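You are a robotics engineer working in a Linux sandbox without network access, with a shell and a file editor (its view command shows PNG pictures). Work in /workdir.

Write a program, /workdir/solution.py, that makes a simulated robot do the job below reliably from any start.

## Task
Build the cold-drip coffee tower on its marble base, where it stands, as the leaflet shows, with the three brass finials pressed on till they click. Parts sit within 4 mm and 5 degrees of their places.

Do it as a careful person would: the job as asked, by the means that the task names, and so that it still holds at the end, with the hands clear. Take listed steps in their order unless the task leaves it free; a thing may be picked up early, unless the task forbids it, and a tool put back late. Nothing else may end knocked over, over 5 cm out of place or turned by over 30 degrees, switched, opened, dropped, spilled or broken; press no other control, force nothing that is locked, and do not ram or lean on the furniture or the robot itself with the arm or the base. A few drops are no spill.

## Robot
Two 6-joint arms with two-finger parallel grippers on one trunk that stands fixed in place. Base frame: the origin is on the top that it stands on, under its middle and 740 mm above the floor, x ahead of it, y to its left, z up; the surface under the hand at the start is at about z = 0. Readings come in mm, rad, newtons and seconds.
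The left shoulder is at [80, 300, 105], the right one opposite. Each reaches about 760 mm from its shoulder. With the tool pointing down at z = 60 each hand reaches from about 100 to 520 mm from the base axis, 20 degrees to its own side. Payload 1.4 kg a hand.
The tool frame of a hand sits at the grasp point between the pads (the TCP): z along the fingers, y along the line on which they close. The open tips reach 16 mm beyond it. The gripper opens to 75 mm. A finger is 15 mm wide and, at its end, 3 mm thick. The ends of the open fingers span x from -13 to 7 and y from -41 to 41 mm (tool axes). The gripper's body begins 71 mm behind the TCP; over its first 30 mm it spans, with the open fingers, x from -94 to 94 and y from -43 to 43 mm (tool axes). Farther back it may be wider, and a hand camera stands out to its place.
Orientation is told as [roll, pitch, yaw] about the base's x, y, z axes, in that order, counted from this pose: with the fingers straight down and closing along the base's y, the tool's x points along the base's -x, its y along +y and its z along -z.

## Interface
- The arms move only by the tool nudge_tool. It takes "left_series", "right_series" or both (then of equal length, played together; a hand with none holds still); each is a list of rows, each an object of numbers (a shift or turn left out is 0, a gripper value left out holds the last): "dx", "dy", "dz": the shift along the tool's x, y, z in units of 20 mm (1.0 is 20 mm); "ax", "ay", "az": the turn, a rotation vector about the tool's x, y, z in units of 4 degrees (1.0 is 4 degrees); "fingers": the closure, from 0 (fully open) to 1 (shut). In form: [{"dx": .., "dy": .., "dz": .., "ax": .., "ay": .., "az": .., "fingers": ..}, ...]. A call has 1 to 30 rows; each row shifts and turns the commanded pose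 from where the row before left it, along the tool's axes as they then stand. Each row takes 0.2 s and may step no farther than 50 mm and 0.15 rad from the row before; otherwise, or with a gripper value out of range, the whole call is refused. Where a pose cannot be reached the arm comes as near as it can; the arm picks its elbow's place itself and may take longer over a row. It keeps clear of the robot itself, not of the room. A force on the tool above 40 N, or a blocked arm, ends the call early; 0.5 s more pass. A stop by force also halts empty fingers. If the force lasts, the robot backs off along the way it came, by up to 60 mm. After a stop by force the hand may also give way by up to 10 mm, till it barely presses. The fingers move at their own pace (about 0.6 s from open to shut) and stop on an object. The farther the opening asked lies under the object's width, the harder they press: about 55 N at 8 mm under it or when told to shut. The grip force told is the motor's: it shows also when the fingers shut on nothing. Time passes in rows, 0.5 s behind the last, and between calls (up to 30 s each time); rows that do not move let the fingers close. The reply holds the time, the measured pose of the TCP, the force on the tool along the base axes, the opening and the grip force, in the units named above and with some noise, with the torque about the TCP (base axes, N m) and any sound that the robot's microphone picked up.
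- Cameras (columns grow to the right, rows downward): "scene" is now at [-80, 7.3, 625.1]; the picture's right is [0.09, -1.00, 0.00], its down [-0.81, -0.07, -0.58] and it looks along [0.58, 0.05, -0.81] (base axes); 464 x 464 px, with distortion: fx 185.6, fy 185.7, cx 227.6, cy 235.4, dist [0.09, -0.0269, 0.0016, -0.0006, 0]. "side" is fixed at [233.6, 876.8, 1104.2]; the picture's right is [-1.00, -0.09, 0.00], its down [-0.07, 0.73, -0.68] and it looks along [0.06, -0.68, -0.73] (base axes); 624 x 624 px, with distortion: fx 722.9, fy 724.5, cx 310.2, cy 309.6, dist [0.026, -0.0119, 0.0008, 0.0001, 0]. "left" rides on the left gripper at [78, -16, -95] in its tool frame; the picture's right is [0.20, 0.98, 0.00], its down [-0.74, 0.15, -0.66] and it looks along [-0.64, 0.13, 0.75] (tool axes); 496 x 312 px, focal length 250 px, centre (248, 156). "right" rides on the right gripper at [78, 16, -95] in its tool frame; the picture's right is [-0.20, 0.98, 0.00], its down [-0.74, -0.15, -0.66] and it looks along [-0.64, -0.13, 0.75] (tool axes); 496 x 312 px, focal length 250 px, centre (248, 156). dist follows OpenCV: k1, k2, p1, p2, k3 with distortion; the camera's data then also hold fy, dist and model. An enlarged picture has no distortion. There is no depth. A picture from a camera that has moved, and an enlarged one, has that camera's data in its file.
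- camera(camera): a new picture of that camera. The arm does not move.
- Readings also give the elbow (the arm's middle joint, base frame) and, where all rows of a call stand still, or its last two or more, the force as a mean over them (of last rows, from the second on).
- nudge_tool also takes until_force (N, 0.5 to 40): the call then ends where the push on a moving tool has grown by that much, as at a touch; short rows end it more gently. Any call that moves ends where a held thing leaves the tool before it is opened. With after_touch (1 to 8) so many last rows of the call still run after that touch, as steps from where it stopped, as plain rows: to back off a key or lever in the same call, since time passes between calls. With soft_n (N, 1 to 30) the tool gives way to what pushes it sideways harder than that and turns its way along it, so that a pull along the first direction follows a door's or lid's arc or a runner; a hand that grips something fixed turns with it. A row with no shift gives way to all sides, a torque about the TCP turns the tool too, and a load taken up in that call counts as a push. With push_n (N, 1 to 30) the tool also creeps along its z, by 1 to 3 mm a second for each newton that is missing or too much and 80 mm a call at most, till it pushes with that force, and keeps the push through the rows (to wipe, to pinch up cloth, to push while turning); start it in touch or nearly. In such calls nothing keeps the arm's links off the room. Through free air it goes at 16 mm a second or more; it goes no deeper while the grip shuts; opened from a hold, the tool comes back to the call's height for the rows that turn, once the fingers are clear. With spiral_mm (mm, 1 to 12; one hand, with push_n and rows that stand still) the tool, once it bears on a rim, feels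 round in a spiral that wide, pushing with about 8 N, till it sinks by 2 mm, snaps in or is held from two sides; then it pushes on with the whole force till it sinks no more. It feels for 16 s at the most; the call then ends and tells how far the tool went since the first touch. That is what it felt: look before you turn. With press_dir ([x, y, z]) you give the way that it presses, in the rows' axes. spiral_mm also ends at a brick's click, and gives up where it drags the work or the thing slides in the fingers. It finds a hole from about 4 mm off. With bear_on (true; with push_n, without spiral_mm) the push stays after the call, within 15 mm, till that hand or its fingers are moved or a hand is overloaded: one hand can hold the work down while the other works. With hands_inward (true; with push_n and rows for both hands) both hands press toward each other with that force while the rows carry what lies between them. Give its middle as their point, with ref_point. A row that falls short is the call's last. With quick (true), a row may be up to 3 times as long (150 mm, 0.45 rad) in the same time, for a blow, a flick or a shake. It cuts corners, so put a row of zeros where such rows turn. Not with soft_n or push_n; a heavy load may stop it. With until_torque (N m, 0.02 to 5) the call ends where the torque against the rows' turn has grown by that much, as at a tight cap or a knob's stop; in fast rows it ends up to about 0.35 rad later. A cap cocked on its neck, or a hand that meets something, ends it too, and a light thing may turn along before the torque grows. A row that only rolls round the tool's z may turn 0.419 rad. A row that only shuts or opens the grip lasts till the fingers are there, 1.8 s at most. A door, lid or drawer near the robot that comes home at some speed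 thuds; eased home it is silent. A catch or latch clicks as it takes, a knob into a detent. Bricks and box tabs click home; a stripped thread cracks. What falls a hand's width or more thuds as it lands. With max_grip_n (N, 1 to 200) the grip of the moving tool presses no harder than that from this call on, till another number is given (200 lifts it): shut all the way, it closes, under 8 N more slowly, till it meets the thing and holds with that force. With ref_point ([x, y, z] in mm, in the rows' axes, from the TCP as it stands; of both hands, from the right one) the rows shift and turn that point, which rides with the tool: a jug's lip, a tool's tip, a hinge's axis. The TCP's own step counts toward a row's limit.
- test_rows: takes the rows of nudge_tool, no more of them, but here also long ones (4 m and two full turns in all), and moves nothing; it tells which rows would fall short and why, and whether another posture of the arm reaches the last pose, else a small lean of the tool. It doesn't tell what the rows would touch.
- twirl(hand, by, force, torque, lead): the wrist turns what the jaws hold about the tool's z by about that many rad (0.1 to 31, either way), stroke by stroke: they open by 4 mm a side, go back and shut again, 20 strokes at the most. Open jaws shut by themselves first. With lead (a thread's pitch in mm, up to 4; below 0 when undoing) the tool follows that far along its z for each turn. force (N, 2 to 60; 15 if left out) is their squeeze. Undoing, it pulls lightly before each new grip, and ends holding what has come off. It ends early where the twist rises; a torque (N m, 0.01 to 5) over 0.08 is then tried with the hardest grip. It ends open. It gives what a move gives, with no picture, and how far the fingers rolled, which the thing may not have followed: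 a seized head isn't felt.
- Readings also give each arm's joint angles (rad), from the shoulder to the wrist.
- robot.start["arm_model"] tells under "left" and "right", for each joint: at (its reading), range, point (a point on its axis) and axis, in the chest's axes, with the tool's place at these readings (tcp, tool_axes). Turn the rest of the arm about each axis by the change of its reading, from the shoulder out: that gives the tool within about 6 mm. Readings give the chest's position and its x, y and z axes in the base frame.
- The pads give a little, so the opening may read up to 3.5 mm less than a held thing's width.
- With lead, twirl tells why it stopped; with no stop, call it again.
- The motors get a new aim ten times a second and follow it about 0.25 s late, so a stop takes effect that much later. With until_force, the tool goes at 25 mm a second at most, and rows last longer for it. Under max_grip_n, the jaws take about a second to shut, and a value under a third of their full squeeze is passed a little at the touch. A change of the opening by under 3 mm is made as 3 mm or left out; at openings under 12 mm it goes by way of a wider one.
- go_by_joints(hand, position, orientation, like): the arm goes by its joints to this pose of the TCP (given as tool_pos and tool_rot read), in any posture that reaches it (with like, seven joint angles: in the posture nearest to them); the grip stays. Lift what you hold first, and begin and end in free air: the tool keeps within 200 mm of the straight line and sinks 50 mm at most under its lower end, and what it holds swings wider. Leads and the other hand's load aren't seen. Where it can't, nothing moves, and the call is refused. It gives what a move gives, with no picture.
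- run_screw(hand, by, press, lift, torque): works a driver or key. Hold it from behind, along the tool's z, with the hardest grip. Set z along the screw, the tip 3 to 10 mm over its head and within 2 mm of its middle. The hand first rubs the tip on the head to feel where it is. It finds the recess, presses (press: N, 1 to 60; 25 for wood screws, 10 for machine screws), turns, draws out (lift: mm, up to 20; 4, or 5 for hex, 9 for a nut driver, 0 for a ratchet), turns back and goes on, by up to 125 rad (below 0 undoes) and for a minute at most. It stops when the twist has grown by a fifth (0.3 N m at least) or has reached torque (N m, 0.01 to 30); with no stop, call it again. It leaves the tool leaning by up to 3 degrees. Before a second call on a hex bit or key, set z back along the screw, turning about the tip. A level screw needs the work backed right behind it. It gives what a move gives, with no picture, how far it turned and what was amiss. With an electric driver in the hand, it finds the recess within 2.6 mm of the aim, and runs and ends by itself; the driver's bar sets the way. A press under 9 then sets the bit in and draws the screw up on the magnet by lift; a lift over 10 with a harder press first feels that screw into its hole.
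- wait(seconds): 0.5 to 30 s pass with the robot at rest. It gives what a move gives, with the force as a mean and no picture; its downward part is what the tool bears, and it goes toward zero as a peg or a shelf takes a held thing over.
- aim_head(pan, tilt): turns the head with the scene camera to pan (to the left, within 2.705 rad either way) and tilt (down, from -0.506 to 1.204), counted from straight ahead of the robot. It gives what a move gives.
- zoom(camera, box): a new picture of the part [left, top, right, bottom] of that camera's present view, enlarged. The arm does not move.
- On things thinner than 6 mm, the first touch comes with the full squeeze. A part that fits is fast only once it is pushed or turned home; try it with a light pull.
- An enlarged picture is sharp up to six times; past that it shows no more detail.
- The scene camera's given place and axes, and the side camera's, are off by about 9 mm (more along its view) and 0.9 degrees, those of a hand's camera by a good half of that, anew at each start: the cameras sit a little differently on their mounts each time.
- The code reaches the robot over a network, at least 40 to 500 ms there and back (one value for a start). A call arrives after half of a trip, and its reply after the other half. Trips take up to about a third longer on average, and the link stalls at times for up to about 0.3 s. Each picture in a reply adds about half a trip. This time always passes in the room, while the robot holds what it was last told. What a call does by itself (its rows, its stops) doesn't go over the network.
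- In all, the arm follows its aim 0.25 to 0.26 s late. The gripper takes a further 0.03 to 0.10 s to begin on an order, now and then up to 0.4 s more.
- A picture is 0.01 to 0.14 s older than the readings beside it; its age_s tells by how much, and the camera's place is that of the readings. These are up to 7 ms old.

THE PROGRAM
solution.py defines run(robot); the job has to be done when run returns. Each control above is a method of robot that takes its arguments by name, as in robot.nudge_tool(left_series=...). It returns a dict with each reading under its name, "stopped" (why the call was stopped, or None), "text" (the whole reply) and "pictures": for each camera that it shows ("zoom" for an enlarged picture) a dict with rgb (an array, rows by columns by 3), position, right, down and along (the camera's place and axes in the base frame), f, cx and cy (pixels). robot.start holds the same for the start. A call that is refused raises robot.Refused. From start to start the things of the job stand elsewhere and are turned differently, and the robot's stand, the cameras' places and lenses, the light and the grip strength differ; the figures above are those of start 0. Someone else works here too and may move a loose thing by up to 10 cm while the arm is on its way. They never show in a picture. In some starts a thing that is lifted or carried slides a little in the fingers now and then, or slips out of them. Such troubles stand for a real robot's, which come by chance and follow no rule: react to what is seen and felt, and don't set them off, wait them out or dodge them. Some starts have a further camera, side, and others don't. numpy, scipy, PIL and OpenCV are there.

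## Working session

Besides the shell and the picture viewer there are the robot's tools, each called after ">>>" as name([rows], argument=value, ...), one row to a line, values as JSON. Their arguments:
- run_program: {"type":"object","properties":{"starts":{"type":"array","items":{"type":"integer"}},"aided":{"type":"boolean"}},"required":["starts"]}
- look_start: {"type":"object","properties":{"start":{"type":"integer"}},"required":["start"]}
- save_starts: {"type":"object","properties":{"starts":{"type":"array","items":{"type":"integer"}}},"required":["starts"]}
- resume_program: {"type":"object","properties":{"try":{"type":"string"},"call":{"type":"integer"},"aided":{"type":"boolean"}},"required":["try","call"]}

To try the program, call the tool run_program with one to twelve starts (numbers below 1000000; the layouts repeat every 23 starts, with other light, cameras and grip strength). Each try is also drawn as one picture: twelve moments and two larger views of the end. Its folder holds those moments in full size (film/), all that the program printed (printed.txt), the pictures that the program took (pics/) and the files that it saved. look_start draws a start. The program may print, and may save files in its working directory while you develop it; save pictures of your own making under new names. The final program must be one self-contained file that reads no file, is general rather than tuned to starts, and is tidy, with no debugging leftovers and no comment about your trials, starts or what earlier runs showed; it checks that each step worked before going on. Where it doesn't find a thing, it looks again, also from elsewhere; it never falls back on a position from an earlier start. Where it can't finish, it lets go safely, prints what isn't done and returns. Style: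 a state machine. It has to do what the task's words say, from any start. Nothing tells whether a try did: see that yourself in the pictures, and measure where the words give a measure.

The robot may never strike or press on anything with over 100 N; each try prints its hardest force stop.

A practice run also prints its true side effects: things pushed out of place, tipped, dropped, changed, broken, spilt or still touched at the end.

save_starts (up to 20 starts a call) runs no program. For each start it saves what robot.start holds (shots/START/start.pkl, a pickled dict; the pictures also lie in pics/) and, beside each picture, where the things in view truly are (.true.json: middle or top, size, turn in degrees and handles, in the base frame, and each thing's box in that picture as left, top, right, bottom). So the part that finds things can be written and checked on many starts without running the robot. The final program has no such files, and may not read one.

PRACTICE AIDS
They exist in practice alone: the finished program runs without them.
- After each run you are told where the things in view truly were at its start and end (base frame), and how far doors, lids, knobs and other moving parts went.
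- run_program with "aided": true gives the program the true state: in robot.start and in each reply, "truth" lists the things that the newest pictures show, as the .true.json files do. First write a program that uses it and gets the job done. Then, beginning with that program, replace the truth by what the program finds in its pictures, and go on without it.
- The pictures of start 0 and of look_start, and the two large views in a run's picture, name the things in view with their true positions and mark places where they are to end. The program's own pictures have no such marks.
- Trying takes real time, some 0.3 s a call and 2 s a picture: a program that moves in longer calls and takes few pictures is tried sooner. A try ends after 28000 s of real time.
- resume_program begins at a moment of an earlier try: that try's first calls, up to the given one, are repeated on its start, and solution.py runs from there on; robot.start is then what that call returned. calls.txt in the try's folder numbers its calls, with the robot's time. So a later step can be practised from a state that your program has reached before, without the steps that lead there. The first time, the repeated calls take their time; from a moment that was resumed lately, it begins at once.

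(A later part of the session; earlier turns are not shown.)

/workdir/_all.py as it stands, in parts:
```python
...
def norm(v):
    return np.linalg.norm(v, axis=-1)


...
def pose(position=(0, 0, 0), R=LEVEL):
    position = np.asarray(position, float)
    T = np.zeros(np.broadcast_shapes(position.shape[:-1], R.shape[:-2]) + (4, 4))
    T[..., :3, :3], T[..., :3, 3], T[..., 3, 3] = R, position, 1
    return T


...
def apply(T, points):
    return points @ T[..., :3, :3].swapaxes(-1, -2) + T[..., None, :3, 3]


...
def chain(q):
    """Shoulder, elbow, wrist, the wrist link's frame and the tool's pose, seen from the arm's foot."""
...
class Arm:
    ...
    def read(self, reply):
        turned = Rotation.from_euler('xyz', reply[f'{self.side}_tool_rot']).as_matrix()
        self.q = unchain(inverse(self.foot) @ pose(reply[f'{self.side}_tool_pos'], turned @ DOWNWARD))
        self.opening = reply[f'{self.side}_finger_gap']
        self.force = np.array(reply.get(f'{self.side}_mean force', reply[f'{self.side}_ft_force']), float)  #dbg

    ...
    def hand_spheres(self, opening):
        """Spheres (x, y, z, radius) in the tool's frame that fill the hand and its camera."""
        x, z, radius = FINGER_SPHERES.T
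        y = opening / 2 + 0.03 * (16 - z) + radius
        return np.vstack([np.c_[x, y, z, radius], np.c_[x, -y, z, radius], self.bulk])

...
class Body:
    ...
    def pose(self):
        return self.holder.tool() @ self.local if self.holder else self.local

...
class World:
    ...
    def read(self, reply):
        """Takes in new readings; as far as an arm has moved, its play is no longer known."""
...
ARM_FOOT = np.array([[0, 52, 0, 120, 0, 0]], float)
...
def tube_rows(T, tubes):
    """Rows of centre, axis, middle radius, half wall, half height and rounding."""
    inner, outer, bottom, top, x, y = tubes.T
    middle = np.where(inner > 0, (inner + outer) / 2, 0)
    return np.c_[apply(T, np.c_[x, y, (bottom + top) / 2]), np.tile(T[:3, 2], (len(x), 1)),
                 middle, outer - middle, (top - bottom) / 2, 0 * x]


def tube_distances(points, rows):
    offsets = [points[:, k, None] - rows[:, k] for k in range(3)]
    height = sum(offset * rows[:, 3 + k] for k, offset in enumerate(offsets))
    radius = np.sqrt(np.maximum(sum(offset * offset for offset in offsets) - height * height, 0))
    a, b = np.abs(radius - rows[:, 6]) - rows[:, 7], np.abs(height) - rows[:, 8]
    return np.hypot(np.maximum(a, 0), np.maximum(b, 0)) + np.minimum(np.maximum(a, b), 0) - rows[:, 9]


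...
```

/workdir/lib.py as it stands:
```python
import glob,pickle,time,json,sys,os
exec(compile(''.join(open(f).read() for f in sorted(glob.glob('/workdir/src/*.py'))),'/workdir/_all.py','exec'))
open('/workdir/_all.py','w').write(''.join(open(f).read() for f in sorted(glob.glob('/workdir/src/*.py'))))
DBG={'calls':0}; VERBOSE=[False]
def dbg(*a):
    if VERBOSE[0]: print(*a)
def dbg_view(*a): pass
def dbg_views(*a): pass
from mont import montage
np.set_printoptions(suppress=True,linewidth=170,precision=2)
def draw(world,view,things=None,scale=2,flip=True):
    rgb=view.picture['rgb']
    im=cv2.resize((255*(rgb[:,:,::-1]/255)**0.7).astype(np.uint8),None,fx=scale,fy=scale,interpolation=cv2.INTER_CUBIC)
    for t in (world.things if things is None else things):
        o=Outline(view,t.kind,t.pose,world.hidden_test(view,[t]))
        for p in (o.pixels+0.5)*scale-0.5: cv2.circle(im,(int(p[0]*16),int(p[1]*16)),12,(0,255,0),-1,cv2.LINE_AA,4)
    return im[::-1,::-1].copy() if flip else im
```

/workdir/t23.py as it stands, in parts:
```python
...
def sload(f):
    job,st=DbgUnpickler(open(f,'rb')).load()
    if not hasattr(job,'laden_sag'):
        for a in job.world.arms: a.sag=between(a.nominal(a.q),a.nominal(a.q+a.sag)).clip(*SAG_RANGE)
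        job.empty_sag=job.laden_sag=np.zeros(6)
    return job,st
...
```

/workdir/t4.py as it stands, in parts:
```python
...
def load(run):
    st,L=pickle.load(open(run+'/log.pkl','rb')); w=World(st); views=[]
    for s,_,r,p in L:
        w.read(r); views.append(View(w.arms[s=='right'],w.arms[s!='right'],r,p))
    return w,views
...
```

```bash
cd /workdir && cat src/g_paths.py src/c_arm.py
```

```text
# --------------------------------------------------------------------------------------------- keeping clear

FAR = 60
WAY_MARGINS = (18, 18, 18, 18, 15, 13, 11, 9)
SELF_MARGIN = 12
DEAD_ZONE = 92
JOINT_LEVERS = np.array([500, 450, 400, 250, 220, 130])
LIFTING = np.array([0, -2.2, 0.6, 0, 0, 0]) / 1000
# Boxes (least and greatest x, y, z) as seen from the mat: table, mat, wall, leaflet and the two bins.
ROOM = np.array([[(-2000, -2000, -500), (2000, 2000, -MAT_TOP)],
                 [(-146, -372, -50), (124, 372, 0)],
                 [(275, -2000, -50), (2000, 2000, 2000)],
                 [(35, -900, -50), (300, -388, 330)],
                 [(-600, -1000, -50), (50, -595, 140)],
                 [(-600, 680, -50), (50, 1100, 140)]], float)
# Boxes in the base frame: where parts may stand until they are found, and the room until the mat is.
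PARTS_ANYWHERE = np.array([(200, -2000, -500), (2000, 2000, 155)], float)
ROOM_ANYWHERE = np.array([[(610, -2000, 0), (2000, 2000, 2000)], [(420, -2000, 0), (2000, -300, 330)]], float)
CAMERA_POLE = np.array([[0, 60, 0, 700, -10, 0]], float)
ARM_FOOT = np.array([[0, 52, 0, 120, 0, 0]], float)
REST = unchain(pose((250, 0, 270), turn(1, -33 * DEG) @ DOWNWARD))


def travel(a, b):
    """Roughly how far the hand moves between two sets of joint angles."""
    return norm((a - b) * JOINT_LEVERS)


def tube_rows(T, tubes):
    """Rows of centre, axis, middle radius, half wall, half height and rounding."""
    inner, outer, bottom, top, x, y = tubes.T
    middle = np.where(inner > 0, (inner + outer) / 2, 0)
    return np.c_[apply(T, np.c_[x, y, (bottom + top) / 2]), np.tile(T[:3, 2], (len(x), 1)),
                 middle, outer - middle, (top - bottom) / 2, 0 * x]


def tube_distances(points, rows):
    offsets = [points[:, k, None] - rows[:, k] for k in range(3)]
    height = sum(offset * rows[:, 3 + k] for k, offset in enumerate(offsets))
    radius = np.sqrt(np.maximum(sum(offset * offset for offset in offsets) - height * height, 0))
    a, b = np.abs(radius - rows[:, 6]) - rows[:, 7], np.abs(height) - rows[:, 8]
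    return np.hypot(np.maximum(a, 0), np.maximum(b, 0)) + np.minimum(np.maximum(a, b), 0) - rows[:, 9]


class Obstacles:
    """All that one arm has to keep clear of.

    moved gives things other poses than their own, or None to leave them out; parked has the other arm at its rest;
    wary counts in the places where things that have not been found may be.
    """

    def __init__(self, world, arm, moved=None, parked=False, wary=True):
        self.arm = arm
        poses = {thing: thing.pose for thing in world.things if thing.holder is not arm} | (moved or {})
        rows = [tube_rows(T, thing.kind.tubes) for thing, T in poses.items() if T is not None]
        other = world.other(arm)
        q, hand = REST if parked else other.q, other.hand_spheres(other.opening)[::2]
        centres, radii = other.link_spheres(q)
        centres, radii = np.vstack([centres, apply(other.tool(q), hand[:, :3])]), np.r_[radii, hand[:, 3] + 10]
        rows += [tube_rows(pose(), CAMERA_POLE), tube_rows(other.foot, ARM_FOOT),
                 np.c_[centres, np.zeros((len(radii), 6)), radii]]
        self.rows = np.vstack(rows).astype(np.float32)
        self.rooms = [(inverse(world.mat.pose), ROOM) if world.mat else (pose(), ROOM_ANYWHERE)]
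        self.rooms += [(pose(), box[None]) for box in world.uncharted if wary]

    def distance(self, points):
        """From points (... x n x 3) to the nearest obstacle; exact up to FAR."""
        shape, points = points.shape[:-1], points.reshape(-1, 3)
        result = np.full(len(points), 2.0 * FAR, np.float32)
        for site, boxes in self.rooms:
            local = apply(site, points).astype(np.float32)
            for low, high in boxes.astype(np.float32):
                if (np.maximum(low - local.max(0), local.min(0) - high) < 2 * FAR).all():
                    beyond = np.maximum(low - local, local - high)
                    result = np.minimum(result, norm(np.maximum(beyond, 0)) + np.minimum(beyond.max(1), 0))
        for start in range(0, len(points), 1000):
            some = points[start:start + 1000].astype(np.float32)
            near = tube_distances(some.mean(0)[None], self.rows)[0] < norm(some - some.mean(0)).max() + FAR
            nearest = tube_distances(some, self.rows[near]).min(1, initial=2 * FAR)
            result[start:start + 1000] = np.minimum(result[start:start + 1000], nearest)
        return result.reshape(shape)

    def clearance(self, q, opening, load=None):
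        """The gap that the arm keeps at each row of joint angles; load holds spheres in the tool's frame."""
        return np.min(self.gaps(q, opening, load), 0)

    def gaps(self, q, opening, load=None, wariness=0):
        """The same for the fingers and for all the rest, which also keeps wariness more off the arm and its axis."""
        spheres = self.arm.hand_spheres(opening)
        spheres = spheres if load is None else np.vstack([spheres, load])
        points = apply(self.arm.tool(q), spheres[:, :3])
        centres, radii = self.arm.link_spheres(q)
        gaps = self.distance(np.concatenate([points, centres], 1)) - np.r_[spheres[:, 3], radii]
        foot = tube_distances(points.reshape(-1, 3), tube_rows(self.arm.foot, ARM_FOOT)).reshape(len(q), -1)
        upper_arm = np.min([norm(points - centres[:, k, None]) for k in range(-6, 0)], 0) - radii[-1]
        itself = np.c_[np.minimum(foot, upper_arm) - spheres[:, 3], norm(chain(q)[3][:, :2, 3]) - DEAD_ZONE]
        fingers, rest = np.split(gaps, [2 * len(FINGER_SPHERES)], 1)
        return fingers.min(1, initial=FAR), np.c_[rest, itself - wariness].min(1, initial=FAR)


def line(a, b):
    """Joint angles from a to b, some 8 mm apart."""
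    return np.linspace(a, b, 2 + int(travel(a, b) / 8))


def route(clearance, start, goal):
    """Joint angles of a free way from start to goal, or None.

    The way keeps a margin off all things, less near an end that has less room. It is the shortest one over
    random postures; for as long as none is free, more are drawn and the margin shrinks.
    """
    ends = np.array([start, goal])
    room = clearance(ends)

    def margins(q):
        gaps = clearance(q)
        return np.where(gaps >= (room - 0.15 * np.abs(room) - 0.5 + 0.12 * travel(q[:, None], ends)).min(1), FAR, gaps)

    nodes, kept = ends, {}
    for margin in WAY_MARGINS:
        costs = travel(nodes[:, None], nodes) + 40
        for (i, j), gap in kept.items():
            costs[i, j] = costs[j, i] = costs[i, j] * (gap >= margin)
        for _ in range(120):
            before = dijkstra(costs, indices=1, return_predecessors=True)[1]
            way = [0]
            while way[-1] > 1 or len(way) == 1:
                way.append(before[way[-1]])
            if way[-1] != 1:
                break
            legs = list(zip(way[:-1], way[1:]))
            for i, j in legs:
                if (i, j) not in kept:
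                    kept[i, j] = margins(line(nodes[i], nodes[j])).min()
                if kept[i, j] < margin:
                    costs[i, j] = costs[j, i] = 0
                    break
            else:
                return np.vstack([line(nodes[i], nodes[j])[1:] for i, j in legs])
        share, width = CHANCE.choice([0, 0, 0.5, 1, 1], (90, 1)), CHANCE.choice([25, 60, 120], (90, 1))
        drawn = start + share * (goal - start) + width * (CHANCE.standard_normal((90, 6)) / JOINT_LEVERS + LIFTING)
        drawn = np.clip(drawn, JOINT_LOW + 0.06, JOINT_HIGH - 0.06)
        drawn = drawn[(slack(drawn) > 0.03) & (margins(drawn) >= margin)]
        nodes = np.vstack([nodes, CHANCE.permutation(drawn)[:30]])
    return None


def viewpoint(world, arm, target, size, distance, elevation, unlike=(), moved=None):
    """Joint angles from which the arm's camera sees a ball of this size well, or None.

    The view is to be near the given distance and elevation and from another side than the points in unlike.
    The ball shows clear of the fingers, and off to one side only where that is much better.
    """
    far, high, around, roll, aside = grid(distance * np.array([0.75, 1, 1.3, 1.7]), np.arange(5, 80, 10) * DEG,
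                                          np.arange(0, 360, 15) * DEG, np.arange(-90, 91, 30) * DEG, [0, -0.4, 0.4])
    R = turn(2, around) @ turn(1, high + math.pi / 2) @ turn(2, roll + math.pi / 2)
    eyes = target - far[:, None] * R[..., 2]
    q = arm.joints(pose(eyes, R @ turn(1, aside) @ turn(0, -0.3 - 0.25 * np.abs(aside))) @ inverse(arm.camera.local))
    costs = (1.5 * np.abs(np.log(far / distance)) + 1.2 * np.abs(high - elevation) + 2.5 * np.abs(aside)
             + travel(q, arm.q) / 1500)
    for point in unlike:
        costs += 2 * np.maximum(0.9 - angle_between(eyes - target, point - target), 0)
    able = np.flatnonzero(slack(q) >= 0.06)
    able = able[np.argsort(costs[able])]
    obstacles, screens = Obstacles(world, arm), Obstacles(world, arm, moved, wary=False)
    least, best = np.inf, None
    for first in range(0, len(able), 150):
        some = able[first:first + 150]
        if costs[some[0]] > least:
            break
        room = obstacles.clearance(q[some], FULL_OPENING)
        aims = target + 0.35 * size * R[some, None, :, 0] * np.linspace(-1, 1, 5)[:, None]
        rays = unit(eyes[some, None] - aims)[:, :, None] * np.arange(0.6 * size + 8, 240, 11)[:, None]
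        blocked = screens.distance(aims[:, :, None] + rays).min(2) < 1
        totals = np.where(room > 22, costs[some] + np.maximum(40 - room, 0) / 30 + 2.5 * blocked.mean(1), np.inf)
        if totals.min() < least:
            least, best = totals.min(), q[some[np.argmin(totals)]]
    return best


# -------------------------------------------------------------------------------------------------------- arms

SHOULDER_OUT, SHOULDER_UP, UPPER_ARM, FOREARM, FOREARM_BEND, WRIST_LINK = 20, 105, 264, 252.24, 0.2402, 74
TOOL_OFFSET = np.array([44, 0, 166.3])
JOINT_LOW = np.array([-1.9, -1.536, 0.3, -1.536, -1.536, -2.059])
JOINT_HIGH = np.array([1.9, 2.059, 3.054, 1.536, 1.536, 2.059])
JOINT_STIFFNESS = np.array([80, 80, 80, 10, 10, 10]) * 1000
SAG_RANGE = np.array([(-6, -6, -4, -2.5, -2.5, -2), (6, 6, 16, 2.5, 2.5, 2)]) * np.repeat([1, DEG], 3)
FULL_OPENING = 75

FINGER_SPHERES = np.array([
    (5, 14, 2), (-5, 14, 2), (4.5, 8, 2.5), (-9, 8, 2.5), (4, 1, 3), (-5, 1, 3), (-14, 1, 3), (3, -8, 4), (-10, -8, 4),
    (-22, -8, 4), (2, -18, 6), (-14, -18, 6), (-29, -18, 6), (0, -31, 9), (-20, -31, 9), (-38, -31, 9), (-2, -46, 13),
    (-28, -46, 13), (-52, -46, 11), (-4, -61, 15), (-35, -61, 15), (-64, -61, 13), (-88, -63, 12)], float)
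PALM_SPHERES = np.array([(x, y, -81, 14) for x in (-89, -68, -47, -26, -5) for y in (-32, -11, 11, 32)]
                        + [(-44, 0, z, 35) for z in (-112, -140, -170)], float)
FINGER_EDGE = np.array([(6.9, 27.2, -58), (7, 7.7, -10.5), (7, 2.95, 16), (7, 0.1, 16), (-6.1, 0.1, 16),
                        (-48.9, 2, -34.1)])
FINGER_PLANES = np.array([(1, 0, 0, 7.7), (0, 0, 1, 17), (0, 0, -1, 71), (-0.751, 0, 0.66, 17.5),
                          (-0.34, 0, 0.94, 22), (0, -1, -0.04, -0.2), (0, 1, 0.33, 9.5)])
PALM_PLANES = np.array([(1, 0, 0, 9), (-1, 0, 0, 104), (0, 1, 0, 47), (0, -1, 0, 47), (0, 0, 1, -52), (0, 0, -1, 92)])


def chain(q):
    """Shoulder, elbow, wrist, the wrist link's frame and the tool's pose, seen from the arm's foot."""
    swivel = turn(2, q[..., 0])

    def link(length, pitch):
        return length * (np.sin(pitch)[..., None] * swivel[..., 0] + np.cos(pitch)[..., None] * UP)

    pitch = q[..., 1:4].sum(-1)
    shoulder = SHOULDER_OUT * swivel[..., 0] + SHOULDER_UP * UP
    elbow = shoulder + link(UPPER_ARM, q[..., 1])
    wrist = elbow + link(FOREARM, q[..., 1] + q[..., 2] - FOREARM_BEND)
    knuckle = pose(wrist + link(WRIST_LINK, pitch), swivel @ turn(1, pitch))
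    return shoulder, elbow, wrist, knuckle, knuckle @ pose(R=turn(0, q[..., 4]) @ turn(2, q[..., 5])) @ pose(TOOL_OFFSET)


def unchain(T):
    """The joint angles for tool poses seen from the arm's foot; beyond reach the elbow is out of its range."""
    x, y, z = np.moveaxis(T[..., :3, 3] - T[..., :3, :3] @ TOOL_OFFSET, -1, 0)
    swivel = np.arctan2(y, x)
    R = turn(2, -swivel) @ T[..., :3, :3]
    pitch = (np.arctan2(R[..., 0, 2], R[..., 2, 2]) + math.pi / 2) % (2 * math.pi) - math.pi / 2
    out = np.hypot(x, y) - SHOULDER_OUT - WRIST_LINK * np.sin(pitch)
    up = z - SHOULDER_UP - WRIST_LINK * np.cos(pitch)
    fold = np.arccos(np.clip((out ** 2 + up ** 2 - UPPER_ARM ** 2 - FOREARM ** 2) / (2 * UPPER_ARM * FOREARM), -1, 1))
    lean = np.arctan2(out, up) - np.arctan2(FOREARM * np.sin(fold), UPPER_ARM + FOREARM * np.cos(fold))
    return np.stack([swivel, lean, fold + FOREARM_BEND, pitch - lean - fold - FOREARM_BEND,
                     -np.arcsin(np.clip(R[..., 1, 2], -1, 1)), np.arctan2(R[..., 1, 0], R[..., 1, 1])], -1)


def slack(q):
    """How far joint angles keep from the nearest limit; an arm near full stretch counts as near a limit."""
    room = np.minimum(q - JOINT_LOW, JOINT_HIGH - q)
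    return np.minimum(room.min(-1), 0.4 * (q[..., 2] - 0.45))


def weight_torques(q):
    """The torque (N m) of the arm's own weight about the shoulder, the elbow and the wrist's first two joints."""
    shoulder, elbow, wrist, knuckle, tool = chain(q)
    masses = [(1.2, (shoulder + elbow) / 2), (0.9, (elbow + wrist) / 2), (0.45, along(knuckle, -15)),
              (0.9, knuckle[..., :3, 3] + 54 * tool[..., :3, 2])]
    joints = [(shoulder, 1), (elbow, 1), (wrist, 1), (knuckle[..., :3, 3], 0)]
    return np.stack([sum(np.sum(np.cross(centre - pivot, -9.81e-3 * mass * UP) * knuckle[..., :3, axis], -1)
                         for mass, centre in masses[i:]) for i, (pivot, axis) in enumerate(joints)], -1)


def inside_hull(planes, eye, points):
    """Whether the lines from the eye to the points cut the convex solid with normal . x <= offset for all planes."""
    room = planes[:, 3] - planes[:, :3] @ eye
    rate = (points - eye) @ planes[:, :3].T
    with np.errstate(divide='ignore', invalid='ignore'):
        t = room / rate
    return np.where(rate < 0, t, 0).max(1, initial=0) < np.where(rate >= 0, t, 1).min(1, initial=1)


class Arm:
    """One arm: its readings, and the errors that turn them into its true pose.

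    The errors are the twist of its mount, the offsets of its joints, their give under the arm's weight and
    the play at the wrist, which changes with every move.
    """
    MOUNT, OFFSETS, GIVE, PLAY = slice(0, 6), slice(6, 12), slice(12, 16), slice(16, 22)
    USUAL_ERRORS = np.r_[0, 0, 0, 0, -0.8 * DEG, 0, np.zeros(6), np.array([0.05, 0.1, 0.2, 1]) * DEG, np.zeros(6)]
    ERROR_SIZES = np.r_[10, 4, 3, np.array([0.4, 0.5, 0.3, 0.5, 0.5, 0.5, 3, 3, 3, 0.05, 0.1, 0.25, 0.7]) * DEG,
                        0.6, 0.6, 0.6, np.full(3, 0.18 * DEG)]

    def __init__(self, side):
        self.side = side
        self.sign = sign = 1 if side == 'left' else -1
        self.foot = pose((60, 300 * sign, 0))
        self.errors = self.USUAL_ERRORS.copy()
        axes = [(0.203 * sign, 0.9792, 0), (-0.7386, 0.1532 * sign, -0.6565), (-0.6428, 0.1332 * sign, 0.7543)]
        self.camera_mount = pose((78, -16 * sign, -95), Rotation.from_matrix(np.transpose(axes)).as_matrix())
        stick = np.linspace((-10, 0, -121, 11), (62, -13 * sign, -110, 11), 5)
        self.bulk = np.vstack([PALM_SPHERES, stick, (81, -16 * sign, -105, 21)])
        self.q = self.command = None
        self.opening, self.sag = FULL_OPENING, np.zeros(6)
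        self.slots = self.camera = self.fingers = self.held = self.colour_cast = None

    def read(self, reply):
        turned = Rotation.from_euler('xyz', reply[f'{self.side}_tool_rot']).as_matrix()
        self.q = unchain(inverse(self.foot) @ pose(reply[f'{self.side}_tool_pos'], turned @ DOWNWARD))
        self.opening = reply[f'{self.side}_finger_gap']
        self.force = np.array(reply.get(f'{self.side}_mean force', reply[f'{self.side}_ft_force']), float)  #dbg

    def nominal(self, q):
        return self.foot @ chain(q)[-1]

    def displaced(self, q, x):
        """The joint angles, within their ranges, that twist the tool by x from its pose at q."""
        T = twist(self.nominal(np.clip(q, JOINT_LOW, JOINT_HIGH)), x)
        return np.clip(unchain(inverse(self.foot) @ T), JOINT_LOW + 0.004, JOINT_HIGH - 0.004)

    def learn_sag(self, q, share):
        """Adds to the sag, a twist of the tool, a share of how far the arm has stayed off these joint angles."""
        self.sag = np.clip(self.sag + share * between(self.nominal(self.q), self.nominal(q)), *SAG_RANGE)

    def bends(self, q, errors):
        give = errors[..., self.GIVE] * weight_torques(q)
        return errors[..., self.OFFSETS] + np.pad(give, [(0, 0)] * (give.ndim - 1) + [(1, 1)])

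    def frames(self, q, errors=None):
        """The arm's true mount and, seen from it, its chain at these readings."""
        errors = self.errors if errors is None else errors
        return twist(self.foot, errors[..., self.MOUNT]), chain(q + self.bends(q, errors))

    def tool(self, q=None, errors=None):
        """The true pose of the tool at these readings."""
        errors = self.errors if errors is None else errors
        mount, links = self.frames(self.q if q is None else q, errors)
        return twist(mount @ links[-1] @ pose(-TOOL_OFFSET), errors[..., self.PLAY]) @ pose(TOOL_OFFSET)

    def joints(self, T):
        """The readings at which the tool truly has these poses."""
        T = twist(T @ pose(-TOOL_OFFSET), -self.errors[self.PLAY]) @ pose(TOOL_OFFSET)
        true = unchain(inverse(twist(self.foot, self.errors[self.MOUNT])) @ T)
        return true - self.bends(true - self.errors[self.OFFSETS], self.errors)

    def lead_per_newton(self, q):
        """How far the command has to run ahead of the soft joints for the tool to push straight down with 1 N."""
        heights = self.nominal(q[..., None, :] + 1e-4 * np.eye(7, 6))[..., 2, 3]
        return (heights[..., 6:] - heights[..., :6]) / 1e-4 / JOINT_STIFFNESS

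    def sensitivity(self):
        """The twist of the tool for each of the errors: 6 x 22."""
        nudges = np.diag(self.ERROR_SIZES * 1e-3)
        return between(self.tool(), self.tool(errors=self.errors + nudges)).T / (self.ERROR_SIZES * 1e-3)

    def hand_spheres(self, opening):
        """Spheres (x, y, z, radius) in the tool's frame that fill the hand and its camera."""
        x, z, radius = FINGER_SPHERES.T
        y = opening / 2 + 0.03 * (16 - z) + radius
        return np.vstack([np.c_[x, y, z, radius], np.c_[x, -y, z, radius], self.bulk])

    def link_spheres(self, q):
        """Centres and radii of spheres that fill the wrist, the forearm and, the last six, the upper arm."""
        mount, (shoulder, elbow, wrist, knuckle, _) = self.frames(q)
        s = np.linspace(0, 1, 6)[:, None]
        links = [a[..., None, :] * (1 - s) + b[..., None, :] * s for a, b in ((wrist, elbow), (elbow, shoulder))]
        motors = apply(knuckle, np.array([(-62, 0, -14), (0, 0, -35)], float))
        return apply(mount, np.concatenate([motors] + links, -2)), np.r_[50, 42, np.full(6, 46), np.full(6, 40)]

    def hides(self, eye, points, own):
        """Which points the arm hides from the eye; own tells that the eye is the arm's own camera."""
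        tool = self.tool()
        local_eye, local = apply(inverse(tool), eye[None])[0], apply(inverse(tool), points)
        hidden = inside_hull(PALM_PLANES, local_eye, local)
        for mirror in ([1, 1, 1], [1, -1, 1]):
            shift = [0, self.opening / 2, 0]
            hidden |= inside_hull(FINGER_PLANES, local_eye * mirror - shift, local * mirror - shift)
        if not own:
            centres, radii = self.link_spheres(self.q)
            centres, radii = np.vstack([centres, apply(tool, self.bulk[:, :3])]) - eye, np.r_[radii, self.bulk[:, 3]]
            rays = points - eye
            nearest = np.clip(rays @ centres.T / np.sum(rays * rays, 1)[:, None], 0, 1)
            hidden |= (norm(nearest[..., None] * rays[:, None] - centres) < radii).any(1)
        return hidden


def finger_kind(opening):
    edge = FINGER_EDGE + [0, opening / 2, 0]
    return Kind('fingers', [Wire(edge), Wire(edge * [1, -1, 1])])
```

```bash
cd /workdir && sed -n 612,645p runs/020_start46/log.txt | cut -c1-200; echo; sed -n 640,740p runs/020_start67/log.txt | cut -c1-200
```

```text
   offset [-0.2 -1.8  1.4] [0.3 0.3 0. ] F [ 0.   -0.06 -0.35] doubt 0.57
[CHOOSE] t=1080 cpu=192 call=604
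finial 2 left cost 2.2 slant 55 from [245. 114.  13.] [-0.99 -0.08  0.14] rest False
[REACH] t=1080 cpu=193 call=604
SETBACK finial 2 the left arm has no free way
[RECOVER] t=1087 cpu=209 call=605
[CHOOSE] t=1087 cpu=209 call=605
finial 2 left cost 2.7 slant 110 from [ 242. -166.   13.] [-0.34 -0.93  0.09] rest False
[REACH] t=1087 cpu=210 call=605
SETBACK finial 2 the left arm has no free way
[RECOVER] t=1087 cpu=225 call=605
[CHOOSE] t=1087 cpu=225 call=605
finial 2 left cost 2.9 slant 65 from [245. 114.  13.] [-0.99 -0.08  0.14] rest False
[REACH] t=1087 cpu=225 call=605
SETBACK finial 2 the left arm has no free way
[RECOVER] t=1087 cpu=241 call=605
[CHOOSE] t=1087 cpu=241 call=605
finial 2 right cost 2.9 slant 70 from [245. 114.  13.] [-0.99 -0.08  0.14] rest False
[REACH] t=1087 cpu=241 call=605
   v172 r lock 0.84 finial:0.76
[GRASP] t=1133 cpu=241 call=611
   steer [ 0.5  0.6 -2. ] [-0.5  0.8  0.3]
   steer [ -7.   -0.3 -24.8] [-0.5  0.8  0.3]
   v173 r lock 0.83 finial:0.78
   steer [ -5.2  -0.1 -15.2] [ 0.1 -0.1  0.4]
   steer [-0.1  0.5 -0. ] [-0.  -0.1  0.1]
   gap 20.7 for 22
   steer [ 0.  0. 25.] [0. 0. 0.]
   steer [0.6 2.  5.6] [ 1.1 -0.4  0. ]
   steer [ 0.1 -0.9  1.1] [-0.1 -0.2  0. ]
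   v174 r lock 0.87 finial:0.76
   in hand [-1.1 -0.5  1.3] [ 0.2 -0.5 -0.6] gap 20.7
[CARRY] t=1144 cpu=242 call=620
   v175 r lock 0.84 shelf:0.88 finial:0.83 short:0.88

   aim -3.0 reads [ 0.3 -0.2  1.4] [-0.2 -0.8 -0.2] F [ 0.3 -0.6  1.5]
   aim -7.4 reads [ 0.8 -1.4  1.4] [-0.8 -1.2  0.2] F [0.6 0.2 2.4]
   v187 l lock 0.82 shelf:0.85 finial:0.84 short:0.85
   v188 r lock 0.78 shelf:0.79 finial:0.79 short:0.79
   offset [ 1.3 -1.6  2.6] [-2.1 -0.9 -0.1] F [0.8  0.27 2.04] doubt 0.47
[PRESS] t=1157 cpu=229 call=681
   !! None {'heard': 'snap'} ['heard: snap']
   press 19.0 snap reads [-0.4 -1.   0.2] [ 0.6  0.4 -0.2] F [-0.2 -0.3  0.6]
[RELEASE] t=1161 cpu=229 call=682
[CHECK] t=1165 cpu=229 call=685
   v189 l lock 0.84 shelf:0.85 finial:0.83
   v190 r lock 0.62 shelf:0.82 finial:0.81 short:0.75
   offset [-0.3 -0.   0.5] [-2.3  0.4 -0. ] F [-1.07 -0.42 -0.26] doubt 0.51
[CHOOSE] t=1166 cpu=230 call=688
finial 2 left cost 2.3 slant 60 from [195. 225.  14.] [-0.86 -0.49  0.1 ] rest False
[REACH] t=1166 cpu=230 call=688
   v191 l lock 0.79 finial:0.83 finial:0.83
[GRASP] t=1182 cpu=232 call=692
   steer [ 0.9  1.7 -0.5] [-0.3 -0.  -0.3]
   steer [ -1.5   0.6 -24.3] [-0.3 -0.  -0.3]
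   !! None {'left hand out of reach, approached as far as the arm can': "row 2 (row 2: the arm would meet the robot's body; short by 4.0 mm and 0.0 rad)"} ["left hand out of reach, approached as far a
SETBACK finial 2 the left hand was stopped
[RECOVER] t=1183 cpu=232 call=693
[CHOOSE] t=1183 cpu=232 call=693
finial 2 right cost 2.9 slant 85 from [191.  40.  12.] [-1.    0.01  0.07] rest False
[REACH] t=1183 cpu=232 call=693
   v192 r lock 0.81 finial:0.78
[GRASP] t=1200 cpu=233 call=699
   steer [-8.1  1.  -0.3] [ 0.   1.9 -0.1]
   steer [-0.1  1.   1.1] [ 0.2  0.  -0. ]
   steer [ -0.5   0.9 -22.9] [ 0.2  0.  -0. ]
   v193 r lock 0.82 finial:0.77
   steer [ -1.5  -1.  -18.1] [0.1 0.3 0.3]
   steer [ 1.   0.2 -0.7] [ 0.  -0.1  0.2]
   steer [0.5 0.3 0.7] [ 0.  -0.1 -0.1]
   gap 20.9 for 22
   steer [ 0.  0. 25.] [0. 0. 0.]
   steer [0.1 1.4 3. ] [ 0.7 -0.1 -0. ]
   v194 r lock 0.87 finial:0.79
   in hand [ 1.   0.2 -0.5] [-0.1  0.   1.1] gap 20.9
[CARRY] t=1211 cpu=233 call=709
   v195 r lock 0.86 shelf:0.86 finial:0.84 short:0.87
   v196 l lock 0.84 shelf:0.86 finial:0.84 short:0.70
   offset [-2.8  3.1 18.6] [-1.7  0.3  0.3] F [ 0.23  0.92 -0.54] doubt 0.28
[SEAT] t=1231 cpu=237 call=717
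   steer [ 2.7 -3.6 -1.7] [ 1.7 -0.3 -0.3]
   steer [-1.1  0.2  0.9] [ 0.3 -0.2  0.2]
   v197 r lock 0.83 shelf:0.84 finial:0.84 short:0.86
   v198 l lock 0.83 shelf:0.85 finial:0.84 short:0.75
   offset [ 0.1 -0.  16.4] [ 0.2 -0.1 -0. ] F [ 0.21  0.69 -0.24] doubt 0.24
   steer [-0.   0.1 -2.4] [-0.2  0.1  0. ]
   steer [0.  0.1 0.5] [0. 0. 0.]
   aim 8.5 reads [-0.2 -0.6  7.7] [-0.2  0.1  0.1] F [-0.7  0.8  0.5]
   aim 2.7 reads [ 0.1 -0.3  1.7] [-0.1  0.   0.1] F [-0.1  0.7  0.5]
   aim -3.0 reads [-0.2  0.2  1.6] [ 1.1 -0.3  0.1] F [0.5 1.3 0.4]
   aim -7.6 reads [0.8 1.  1.6] [ 1.9 -0.7 -0.1] F [0.9 1.5 1.3]
   v199 r lock 0.84 shelf:0.84 short:0.83 finial:0.84
   v200 l lock 0.85 shelf:0.85 finial:0.78
   offset [0.4 0.5 1.8] [ 1.7 -0.8  0.1] F [0.19 0.67 1.8 ] doubt 0.28
[PRESS] t=1243 cpu=238 call=730
   !! None {'heard': 'snap'} ['heard: snap']
   press 19.0 snap reads [-0.7  0.9  0.5] [-1.4  0.8  0.4] F [-0.7  1.6  1.9]
[RELEASE] t=1246 cpu=238 call=731
[CHECK] t=1250 cpu=239 call=734
   v201 r lock 0.87 shelf:0.87 finial:0.88 short:0.87
   v202 l lock 0.82 shelf:0.86 finial:0.84
   offset [-0.5 -0.1  0.4] [-0.4  0.  -0. ] F [ 0.39 -0.05 -0.64] doubt 0.29
[CHOOSE] t=1252 cpu=240 call=737
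finial 3 left cost 2.4 slant 60 from [195. 227.  13.] [-0.86 -0.49  0.11] rest False
[REACH] t=1252 cpu=240 call=737
   v203 l lock 0.83 finial:0.84
[GRASP] t=1266 cpu=241 call=742
   steer [18.6  8.  -8. ] [-0.   0.  -0.3]
   steer [0.1 0.8 0.6] [-0.  -0.1  0.1]
   steer [-12.5  -6.  -18.6] [-0.  -0.1  0.1]
   !! None {'left hand out of reach, approached as far as the arm can': "row 1 (row 1: the arm would meet the robot's body; short by 6.0 mm and 0.0 rad)"} ["left hand out of reach, approached as far a
SETBACK finial 3 the left hand was stopped
[RECOVER] t=1268 cpu=241 call=744
[CHOOSE] t=1268 cpu=241 call=744
finial 3 left cost 3.0 slant 50 from [196. 227.  13.] [-0.86 -0.49  0.12] rest False
[REACH] t=1268 cpu=241 call=744
   !! None {'left hand out of reach, approached as far as the arm can': "row 1 (row 1: the arm would meet the robot's body; short by 4.0 mm and 0.07 rad)"} ["left hand out of reach, approached as far 
SETBACK finial 3 the left arm was stopped on its way
[RECOVER] t=1269 cpu=241 call=745
[CHOOSE] t=1269 cpu=241 call=745
finial 3 left cost 3.2 slant 80 from [196. 227.  13.] [-0.86 -0.49  0.12] rest False
[REACH] t=1269 cpu=241 call=745
   v204 l lock 0.81 finial:0.77
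[GRASP] t=1272 cpu=241 call=748
   steer [-0.6 -0.1 -0.8] [-0.   0.5  0.7]
   steer [ -2.5   6.3 -23.9] [-0.   0.5  0.7]
   v205 l lock 0.82 finial:0.79
   steer [ -1.5   2.7 -15.4] [-0.4 -0.2 -0.5]
   steer [-0.6  0.2 -0.7] [ 0.  -0.1 -0.1]
   gap 20.9 for 22
   steer [ 0.  0. 25.] [0. 0. 0.]
   steer [-0.2  0.   1.7] [-0.  -0.   0.1]
   v206 l lock None finial:0.75
   in hand [-1.8  0.4  2.5] [-0.1 -0.2  0.8] gap 20.9
[CARRY] t=1281 cpu=242 call=756
   v207 l lock 0.83 shelf:0.84 finial:0.80 short:0.85
```

```bash
cd /workdir && cat t23.py; cat t38.py; ls runs/020_start67 | grep -v "^v" | tr '\n' ' '
```

```text
from lib import *
class DbgUnpickler(pickle.Unpickler):
    def persistent_load(self, k): return globals()[k]
def sload(f):
    job,st=DbgUnpickler(open(f,'rb')).load()
    if not hasattr(job,'laden_sag'):
        for a in job.world.arms: a.sag=between(a.nominal(a.q),a.nominal(a.q+a.sag)).clip(*SAG_RANGE)
        job.empty_sag=job.laden_sag=np.zeros(6)
    return job,st
if __name__=='__main__':
    job,st=sload('runs/017_start5/state_693.pkl'); w=job.world
    step=next(s for s in job.steps if not s.part); part=[t for t in job.loose_parts() if t.kind is FINIAL][0]
    print(part.pose, step.seat())
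    for t in w.things: print(t.kind.name,t.middle.round(),t.pose[:3,2])
    for arm in w.arms:
        on=arrival(w,arm,part,step.seat(),HANDLING[FINIAL]); s=station(w,arm,part,part.pose)
        print(arm.side,'onward slants',[(round(SLANTS[i]/DEG),round(on[0,i].min(),1)) for i in range(len(SLANTS)) if np.isfinite(on[0,i]).any()])
        print(arm.side,'station slants',[(round(SLANTS[i]/DEG),round(s[0,i].min(),1)) for i in range(len(SLANTS)) if np.isfinite(s[0,i]).any()])
exec(open('t23.py').read().split("if __name__")[0])
def last(run,name):
    fs=sorted(glob.glob('runs/%s/state_*.pkl'%run),key=lambda f:int(f.split('_')[-1][:-4]))
    for f in fs:
        job,st=sload(f)
        if st=='CHOOSE' and job.steps and next(s for s in job.steps if not s.part).name==name: return job
if __name__=='__main__':
  for run in('018_start31','018_start30'):
    job=last(run,'finial 3'); w=job.world; part=[t for t in job.loose_parts() if t.kind is FINIAL][0]
    print(part.middle,part.pose[:3,2]); g,_=grasp_poses(FINIAL); T=(part.pose@g).reshape(-1,4,4); idx=np.array(np.unravel_index(np.arange(len(T)),g.shape[:3])).T
    for arm in w.arms:
        q=arm.joints(T); room=np.minimum(slack(q),slack(arm.joints(shifted(T,25*UP)))); low=(apply(T,arm.bulk[:,:3])[...,2]-arm.bulk[:,3]).min(1)
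        a=np.flatnonzero((room>0.025)&(low>0)); print(arm.side,len(a))
        if not len(a): continue
        ob=Obstacles(w,arm,{part:part.pose},parked=True,wary=False); f,r=ob.gaps(q[a],35)
        out=norm(chain(q[a])[3][:,:2,3])
        o=np.argsort(-np.minimum(f+3,r))[:8]
        print(np.c_[idx[a,0],SLANTS[idx[a,1]]/DEG,SPINS[idx[a,2]]/DEG,f,r,out,room[a],q[a]][o])
calls.txt film film.png log.txt pics printed.txt rows_682.pkl rows_693.pkl rows_731.pkl rows_744.pkl rows_745.pkl rows_779.pkl set_112.pkl set_116.pkl set_121.pkl set_125.pkl set_129.pkl set_396.pkl set_58.pkl solution.py state_112.pkl state_116.pkl state_121.pkl state_125.pkl state_129.pkl state_151.pkl state_169.pkl state_190.pkl state_213.pkl state_233.pkl state_251.pkl state_273.pkl state_296.pkl state_319.pkl state_338.pkl state_360.pkl state_379.pkl state_385.pkl state_396.pkl state_416.pkl state_443.pkl state_465.pkl state_483.pkl state_504.pkl state_521.pkl state_541.pkl state_560.pkl state_581.pkl state_599.pkl state_624.pkl state_646.pkl state_668.pkl state_688.pkl state_693.pkl state_717.pkl state_737.pkl state_744.pkl state_745.pkl state_764.pkl state_785.pkl state_806.pkl state_825.pkl state_827.pkl state_845.pkl state_863.pkl 
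```

```bash
cd /workdir && cat > t44.py <<'EOF'
exec(open('t23.py').read().split("if __name__")[0])
job,st=sload('runs/020_start67/state_693.pkl'); w=job.world; arm=w.arms[0]
for n in (693,744,745):
    (side,cmd),qs,text=pickle.load(open('runs/020_start67/rows_%d.pkl'%n,'rb'))
    print(n,side,[l for l in text.split('\n') if 'reach' in l or 'joint' in l or 'finger_gap' in l])
    for q in list(cmd[:4])+[qs[0]]:
        sh,el,wr,kn,tool=chain(q)
        sp=arm.hand_spheres(35); pts=apply(tool,sp[:,:3])
        foot=tube_distances(pts,tube_rows(pose(),ARM_FOOT))[:,0]-sp[:,3]
        s=np.linspace(0,1,30)[:,None]; ua=sh*(1-s)+el*s
        up=norm(pts[:,None]-ua).min(1)-sp[:,3]-40
        print(q.round(2),'knuckle r %.0f z %.0f'%(norm(kn[:2,3]),kn[2,3]),'foot %.0f (%d)'%(foot.min(),foot.argmin()),'upper %.0f (%d)'%(up.min(),up.argmin()),'tcp',tool[:3,3].round(),'cam',apply(tool,np.array([[81,-16,-105.]]))[0].round(), 'n',len(sp))
EOF
python t44.py
```

```text
693 left ['left_finger_gap: 34.9', 'left_joint angles: [1.265, -0.44, 0.0, 2.604, 1.073, 1.981, -1.401]', "left hand out of reach, approached as far as the arm can: row 2 (row 2: the arm would meet the robot's body; short by 4.0 mm and 0.0 rad)", 'right_finger_gap: 74.6', 'right_joint angles: [0.002, -0.291, 0.0, 1.522, 1.33, 1.571, 0.0]', "left joints allow a turn about the tool's z of: [0.175, -1.222]"]
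[-1.26 -0.46  2.59  1.1  -0.42  1.41] knuckle r 136 z 188 foot 34 (44) upper 26 (50) tcp [138. -78.  55.] cam [159. -54. 184.] n 75
[-1.26 -0.45  2.61  1.07 -0.42  1.41] knuckle r 135 z 182 foot 33 (44) upper 26 (50) tcp [137. -78.  49.] cam [159. -53. 178.] n 75
[-1.26 -0.44  2.63  1.04 -0.41  1.41] knuckle r 135 z 176 foot 33 (44) upper 27 (50) tcp [136. -78.  42.] cam [159. -53. 172.] n 75
[-1.27 -0.43  2.65  1.01 -0.41  1.41] knuckle r 134 z 170 foot 32 (44) upper 27 (54) tcp [136. -77.  36.] cam [158. -52. 166.] n 75
[-1.27 -0.44  2.6   1.07 -0.41  1.4 ] knuckle r 137 z 183 foot 35 (44) upper 28 (50) tcp [137. -80.  49.] cam [159. -55. 179.] n 75
744 left ['left_finger_gap: 34.9', 'left_joint angles: [1.103, -0.485, 0.0, 2.627, 1.023, 1.981, -1.58]', "left hand out of reach, approached as far as the arm can: row 1 (row 1: the arm would meet the robot's body; short by 6.0 mm and 0.0 rad)", 'right_finger_gap: 34.9', 'right_joint angles: [-0.009, -0.293, 0.0, 1.525, 1.328, 1.562, -0.005]', "left joints allow a turn about the tool's z of: [0.175, -1.396]"]
[-1.09 -0.49  2.62  1.02 -0.41  1.59] knuckle r 134 z 184 foot 34 (46) upper 27 (50) tcp [156. -68.  49.] cam [179. -42. 178.] n 75
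[-1.13 -0.47  2.64  1.   -0.41  1.55] knuckle r 134 z 177 foot 34 (46) upper 28 (50) tcp [151. -70.  43.] cam [174. -44. 172.] n 75
[-1.17 -0.45  2.66  0.98 -0.41  1.5 ] knuckle r 134 z 171 foot 34 (50) upper 29 (50) tcp [146. -73.  36.] cam [170. -47. 165.] n 75
[-1.2  -0.42  2.68  0.96 -0.4   1.46] knuckle r 134 z 164 foot 34 (50) upper 30 (50) tcp [142. -75.  29.] cam [165. -49. 158.] n 75
[-1.1  -0.49  2.63  1.02 -0.41  1.58] knuckle r 134 z 183 foot 33 (46) upper 27 (50) tcp [154. -69.  48.] cam [178. -43. 177.] n 75
745 left ['left_finger_gap: 34.9', 'left_joint angles: [1.108, -0.485, 0.0, 2.628, 1.021, 1.986, -1.571]', "left hand out of reach, approached as far as the arm can: row 1 (row 1: the arm would meet the robot's body; short by 4.0 mm and 0.07 rad)", 'right_finger_gap: 34.9', 'right_joint angles: [-0.009, -0.293, 0.0, 1.525, 1.328, 1.562, -0.005]', "left joints allow a turn about the tool's z of: [0.175, -1.396]"]
[-1.1  -0.49  2.63  1.02 -0.41  1.58] knuckle r 134 z 183 foot 33 (46) upper 27 (50) tcp [154. -69.  48.] cam [178. -43. 177.] n 75
[-1.2  -0.44  2.63  1.04 -0.48  1.46] knuckle r 136 z 177 foot 34 (50) upper 27 (50) tcp [151. -69.  51.] cam [166. -49. 182.] n 75
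[-1.31 -0.39  2.63  1.06 -0.55  1.33] knuckle r 137 z 171 foot 34 (50) upper 28 (50) tcp [148. -72.  55.] cam [152. -57. 188.] n 75
[-1.32 -0.38  2.63  1.07 -0.57  1.31] knuckle r 138 z 170 foot 33 (50) upper 28 (50) tcp [147. -71.  56.] cam [150. -58. 189.] n 75
[-1.11 -0.49  2.63  1.02 -0.42  1.57] knuckle r 133 z 182 foot 33 (46) upper 27 (50) tcp [154. -69.  48.] cam [177. -43. 177.] n 75
```

```bash
cd /workdir && grep -l "meet the robot" runs/*/log.txt | xargs grep -c "meet the robot"; cat exp1.py; grep -h "probe\|meet" runs/019*/log.txt | cut -c1-250 | head -40
```

```text
runs/018_start23/log.txt:2
runs/018_start24/log.txt:3
runs/018_start41/log.txt:3
runs/018_start44/log.txt:3
runs/020_start67/log.txt:3
def run(robot):
    job=Job(robot); job.rise(); w=job.world; out=[]
    rng=np.random.default_rng(1)
    for arm in w.arms:
        job.hands.set_fingers(arm, 35)
        job.hands.call('wait',seconds=0.5)
        n=0
        while n<220:
            q=rng.uniform(JOINT_LOW+0.05,JOINT_HIGH-0.05); q[0]=rng.uniform(-1.3,1.3)
            T=chain(q)[-1]; r=norm(T[:2,3])
            if not(60<r<290 and 5<T[2,3]<300 and T[2,2]<0.2 and norm(chain(q)[3][:2,3])>70 and chain(q)[3][:2,3]@[np.cos(q[0]),np.sin(q[0])]>0): continue
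            sp=arm.hand_spheres(35); pts=apply(T,sp[:,:3])
            if (pts[:,2]-sp[:,3]).min()<-5: continue
            c,rad=arm.link_spheres(q); P=apply(arm.tool(q),sp[:,:3])
            g=min((norm(P[:,None]-c[-6:]).min(1)-40-sp[:,3]).min(),(tube_distances(P,tube_rows(arm.foot,ARM_FOOT))[:,0]-sp[:,3]).min())
            if g>35: continue
            n+=1
            way=arm.command+(q-arm.command)*(1-np.linspace(1,0,31)**1.6)[:,None]
            poses=arm.nominal(way)
            steps = between(pose(), inverse(poses[:-1]) @ poses[1:]) / np.repeat([20, 4 * DEG], 3)
            rows = [dict(zip(('dx', 'dy', 'dz', 'ax', 'ay', 'az'), map(float, step))) for step in steps]
            try: text=robot.test_rows(**{arm.side+'_series':rows})['text']
            except robot.Refused as e: text='REFUSED '+str(e)
            out.append((arm.side,way,text))
    pickle.dump(out,open('probe.pkl','wb'))
    print(out[0][2][:600]); print(out[1][2][:600])
```

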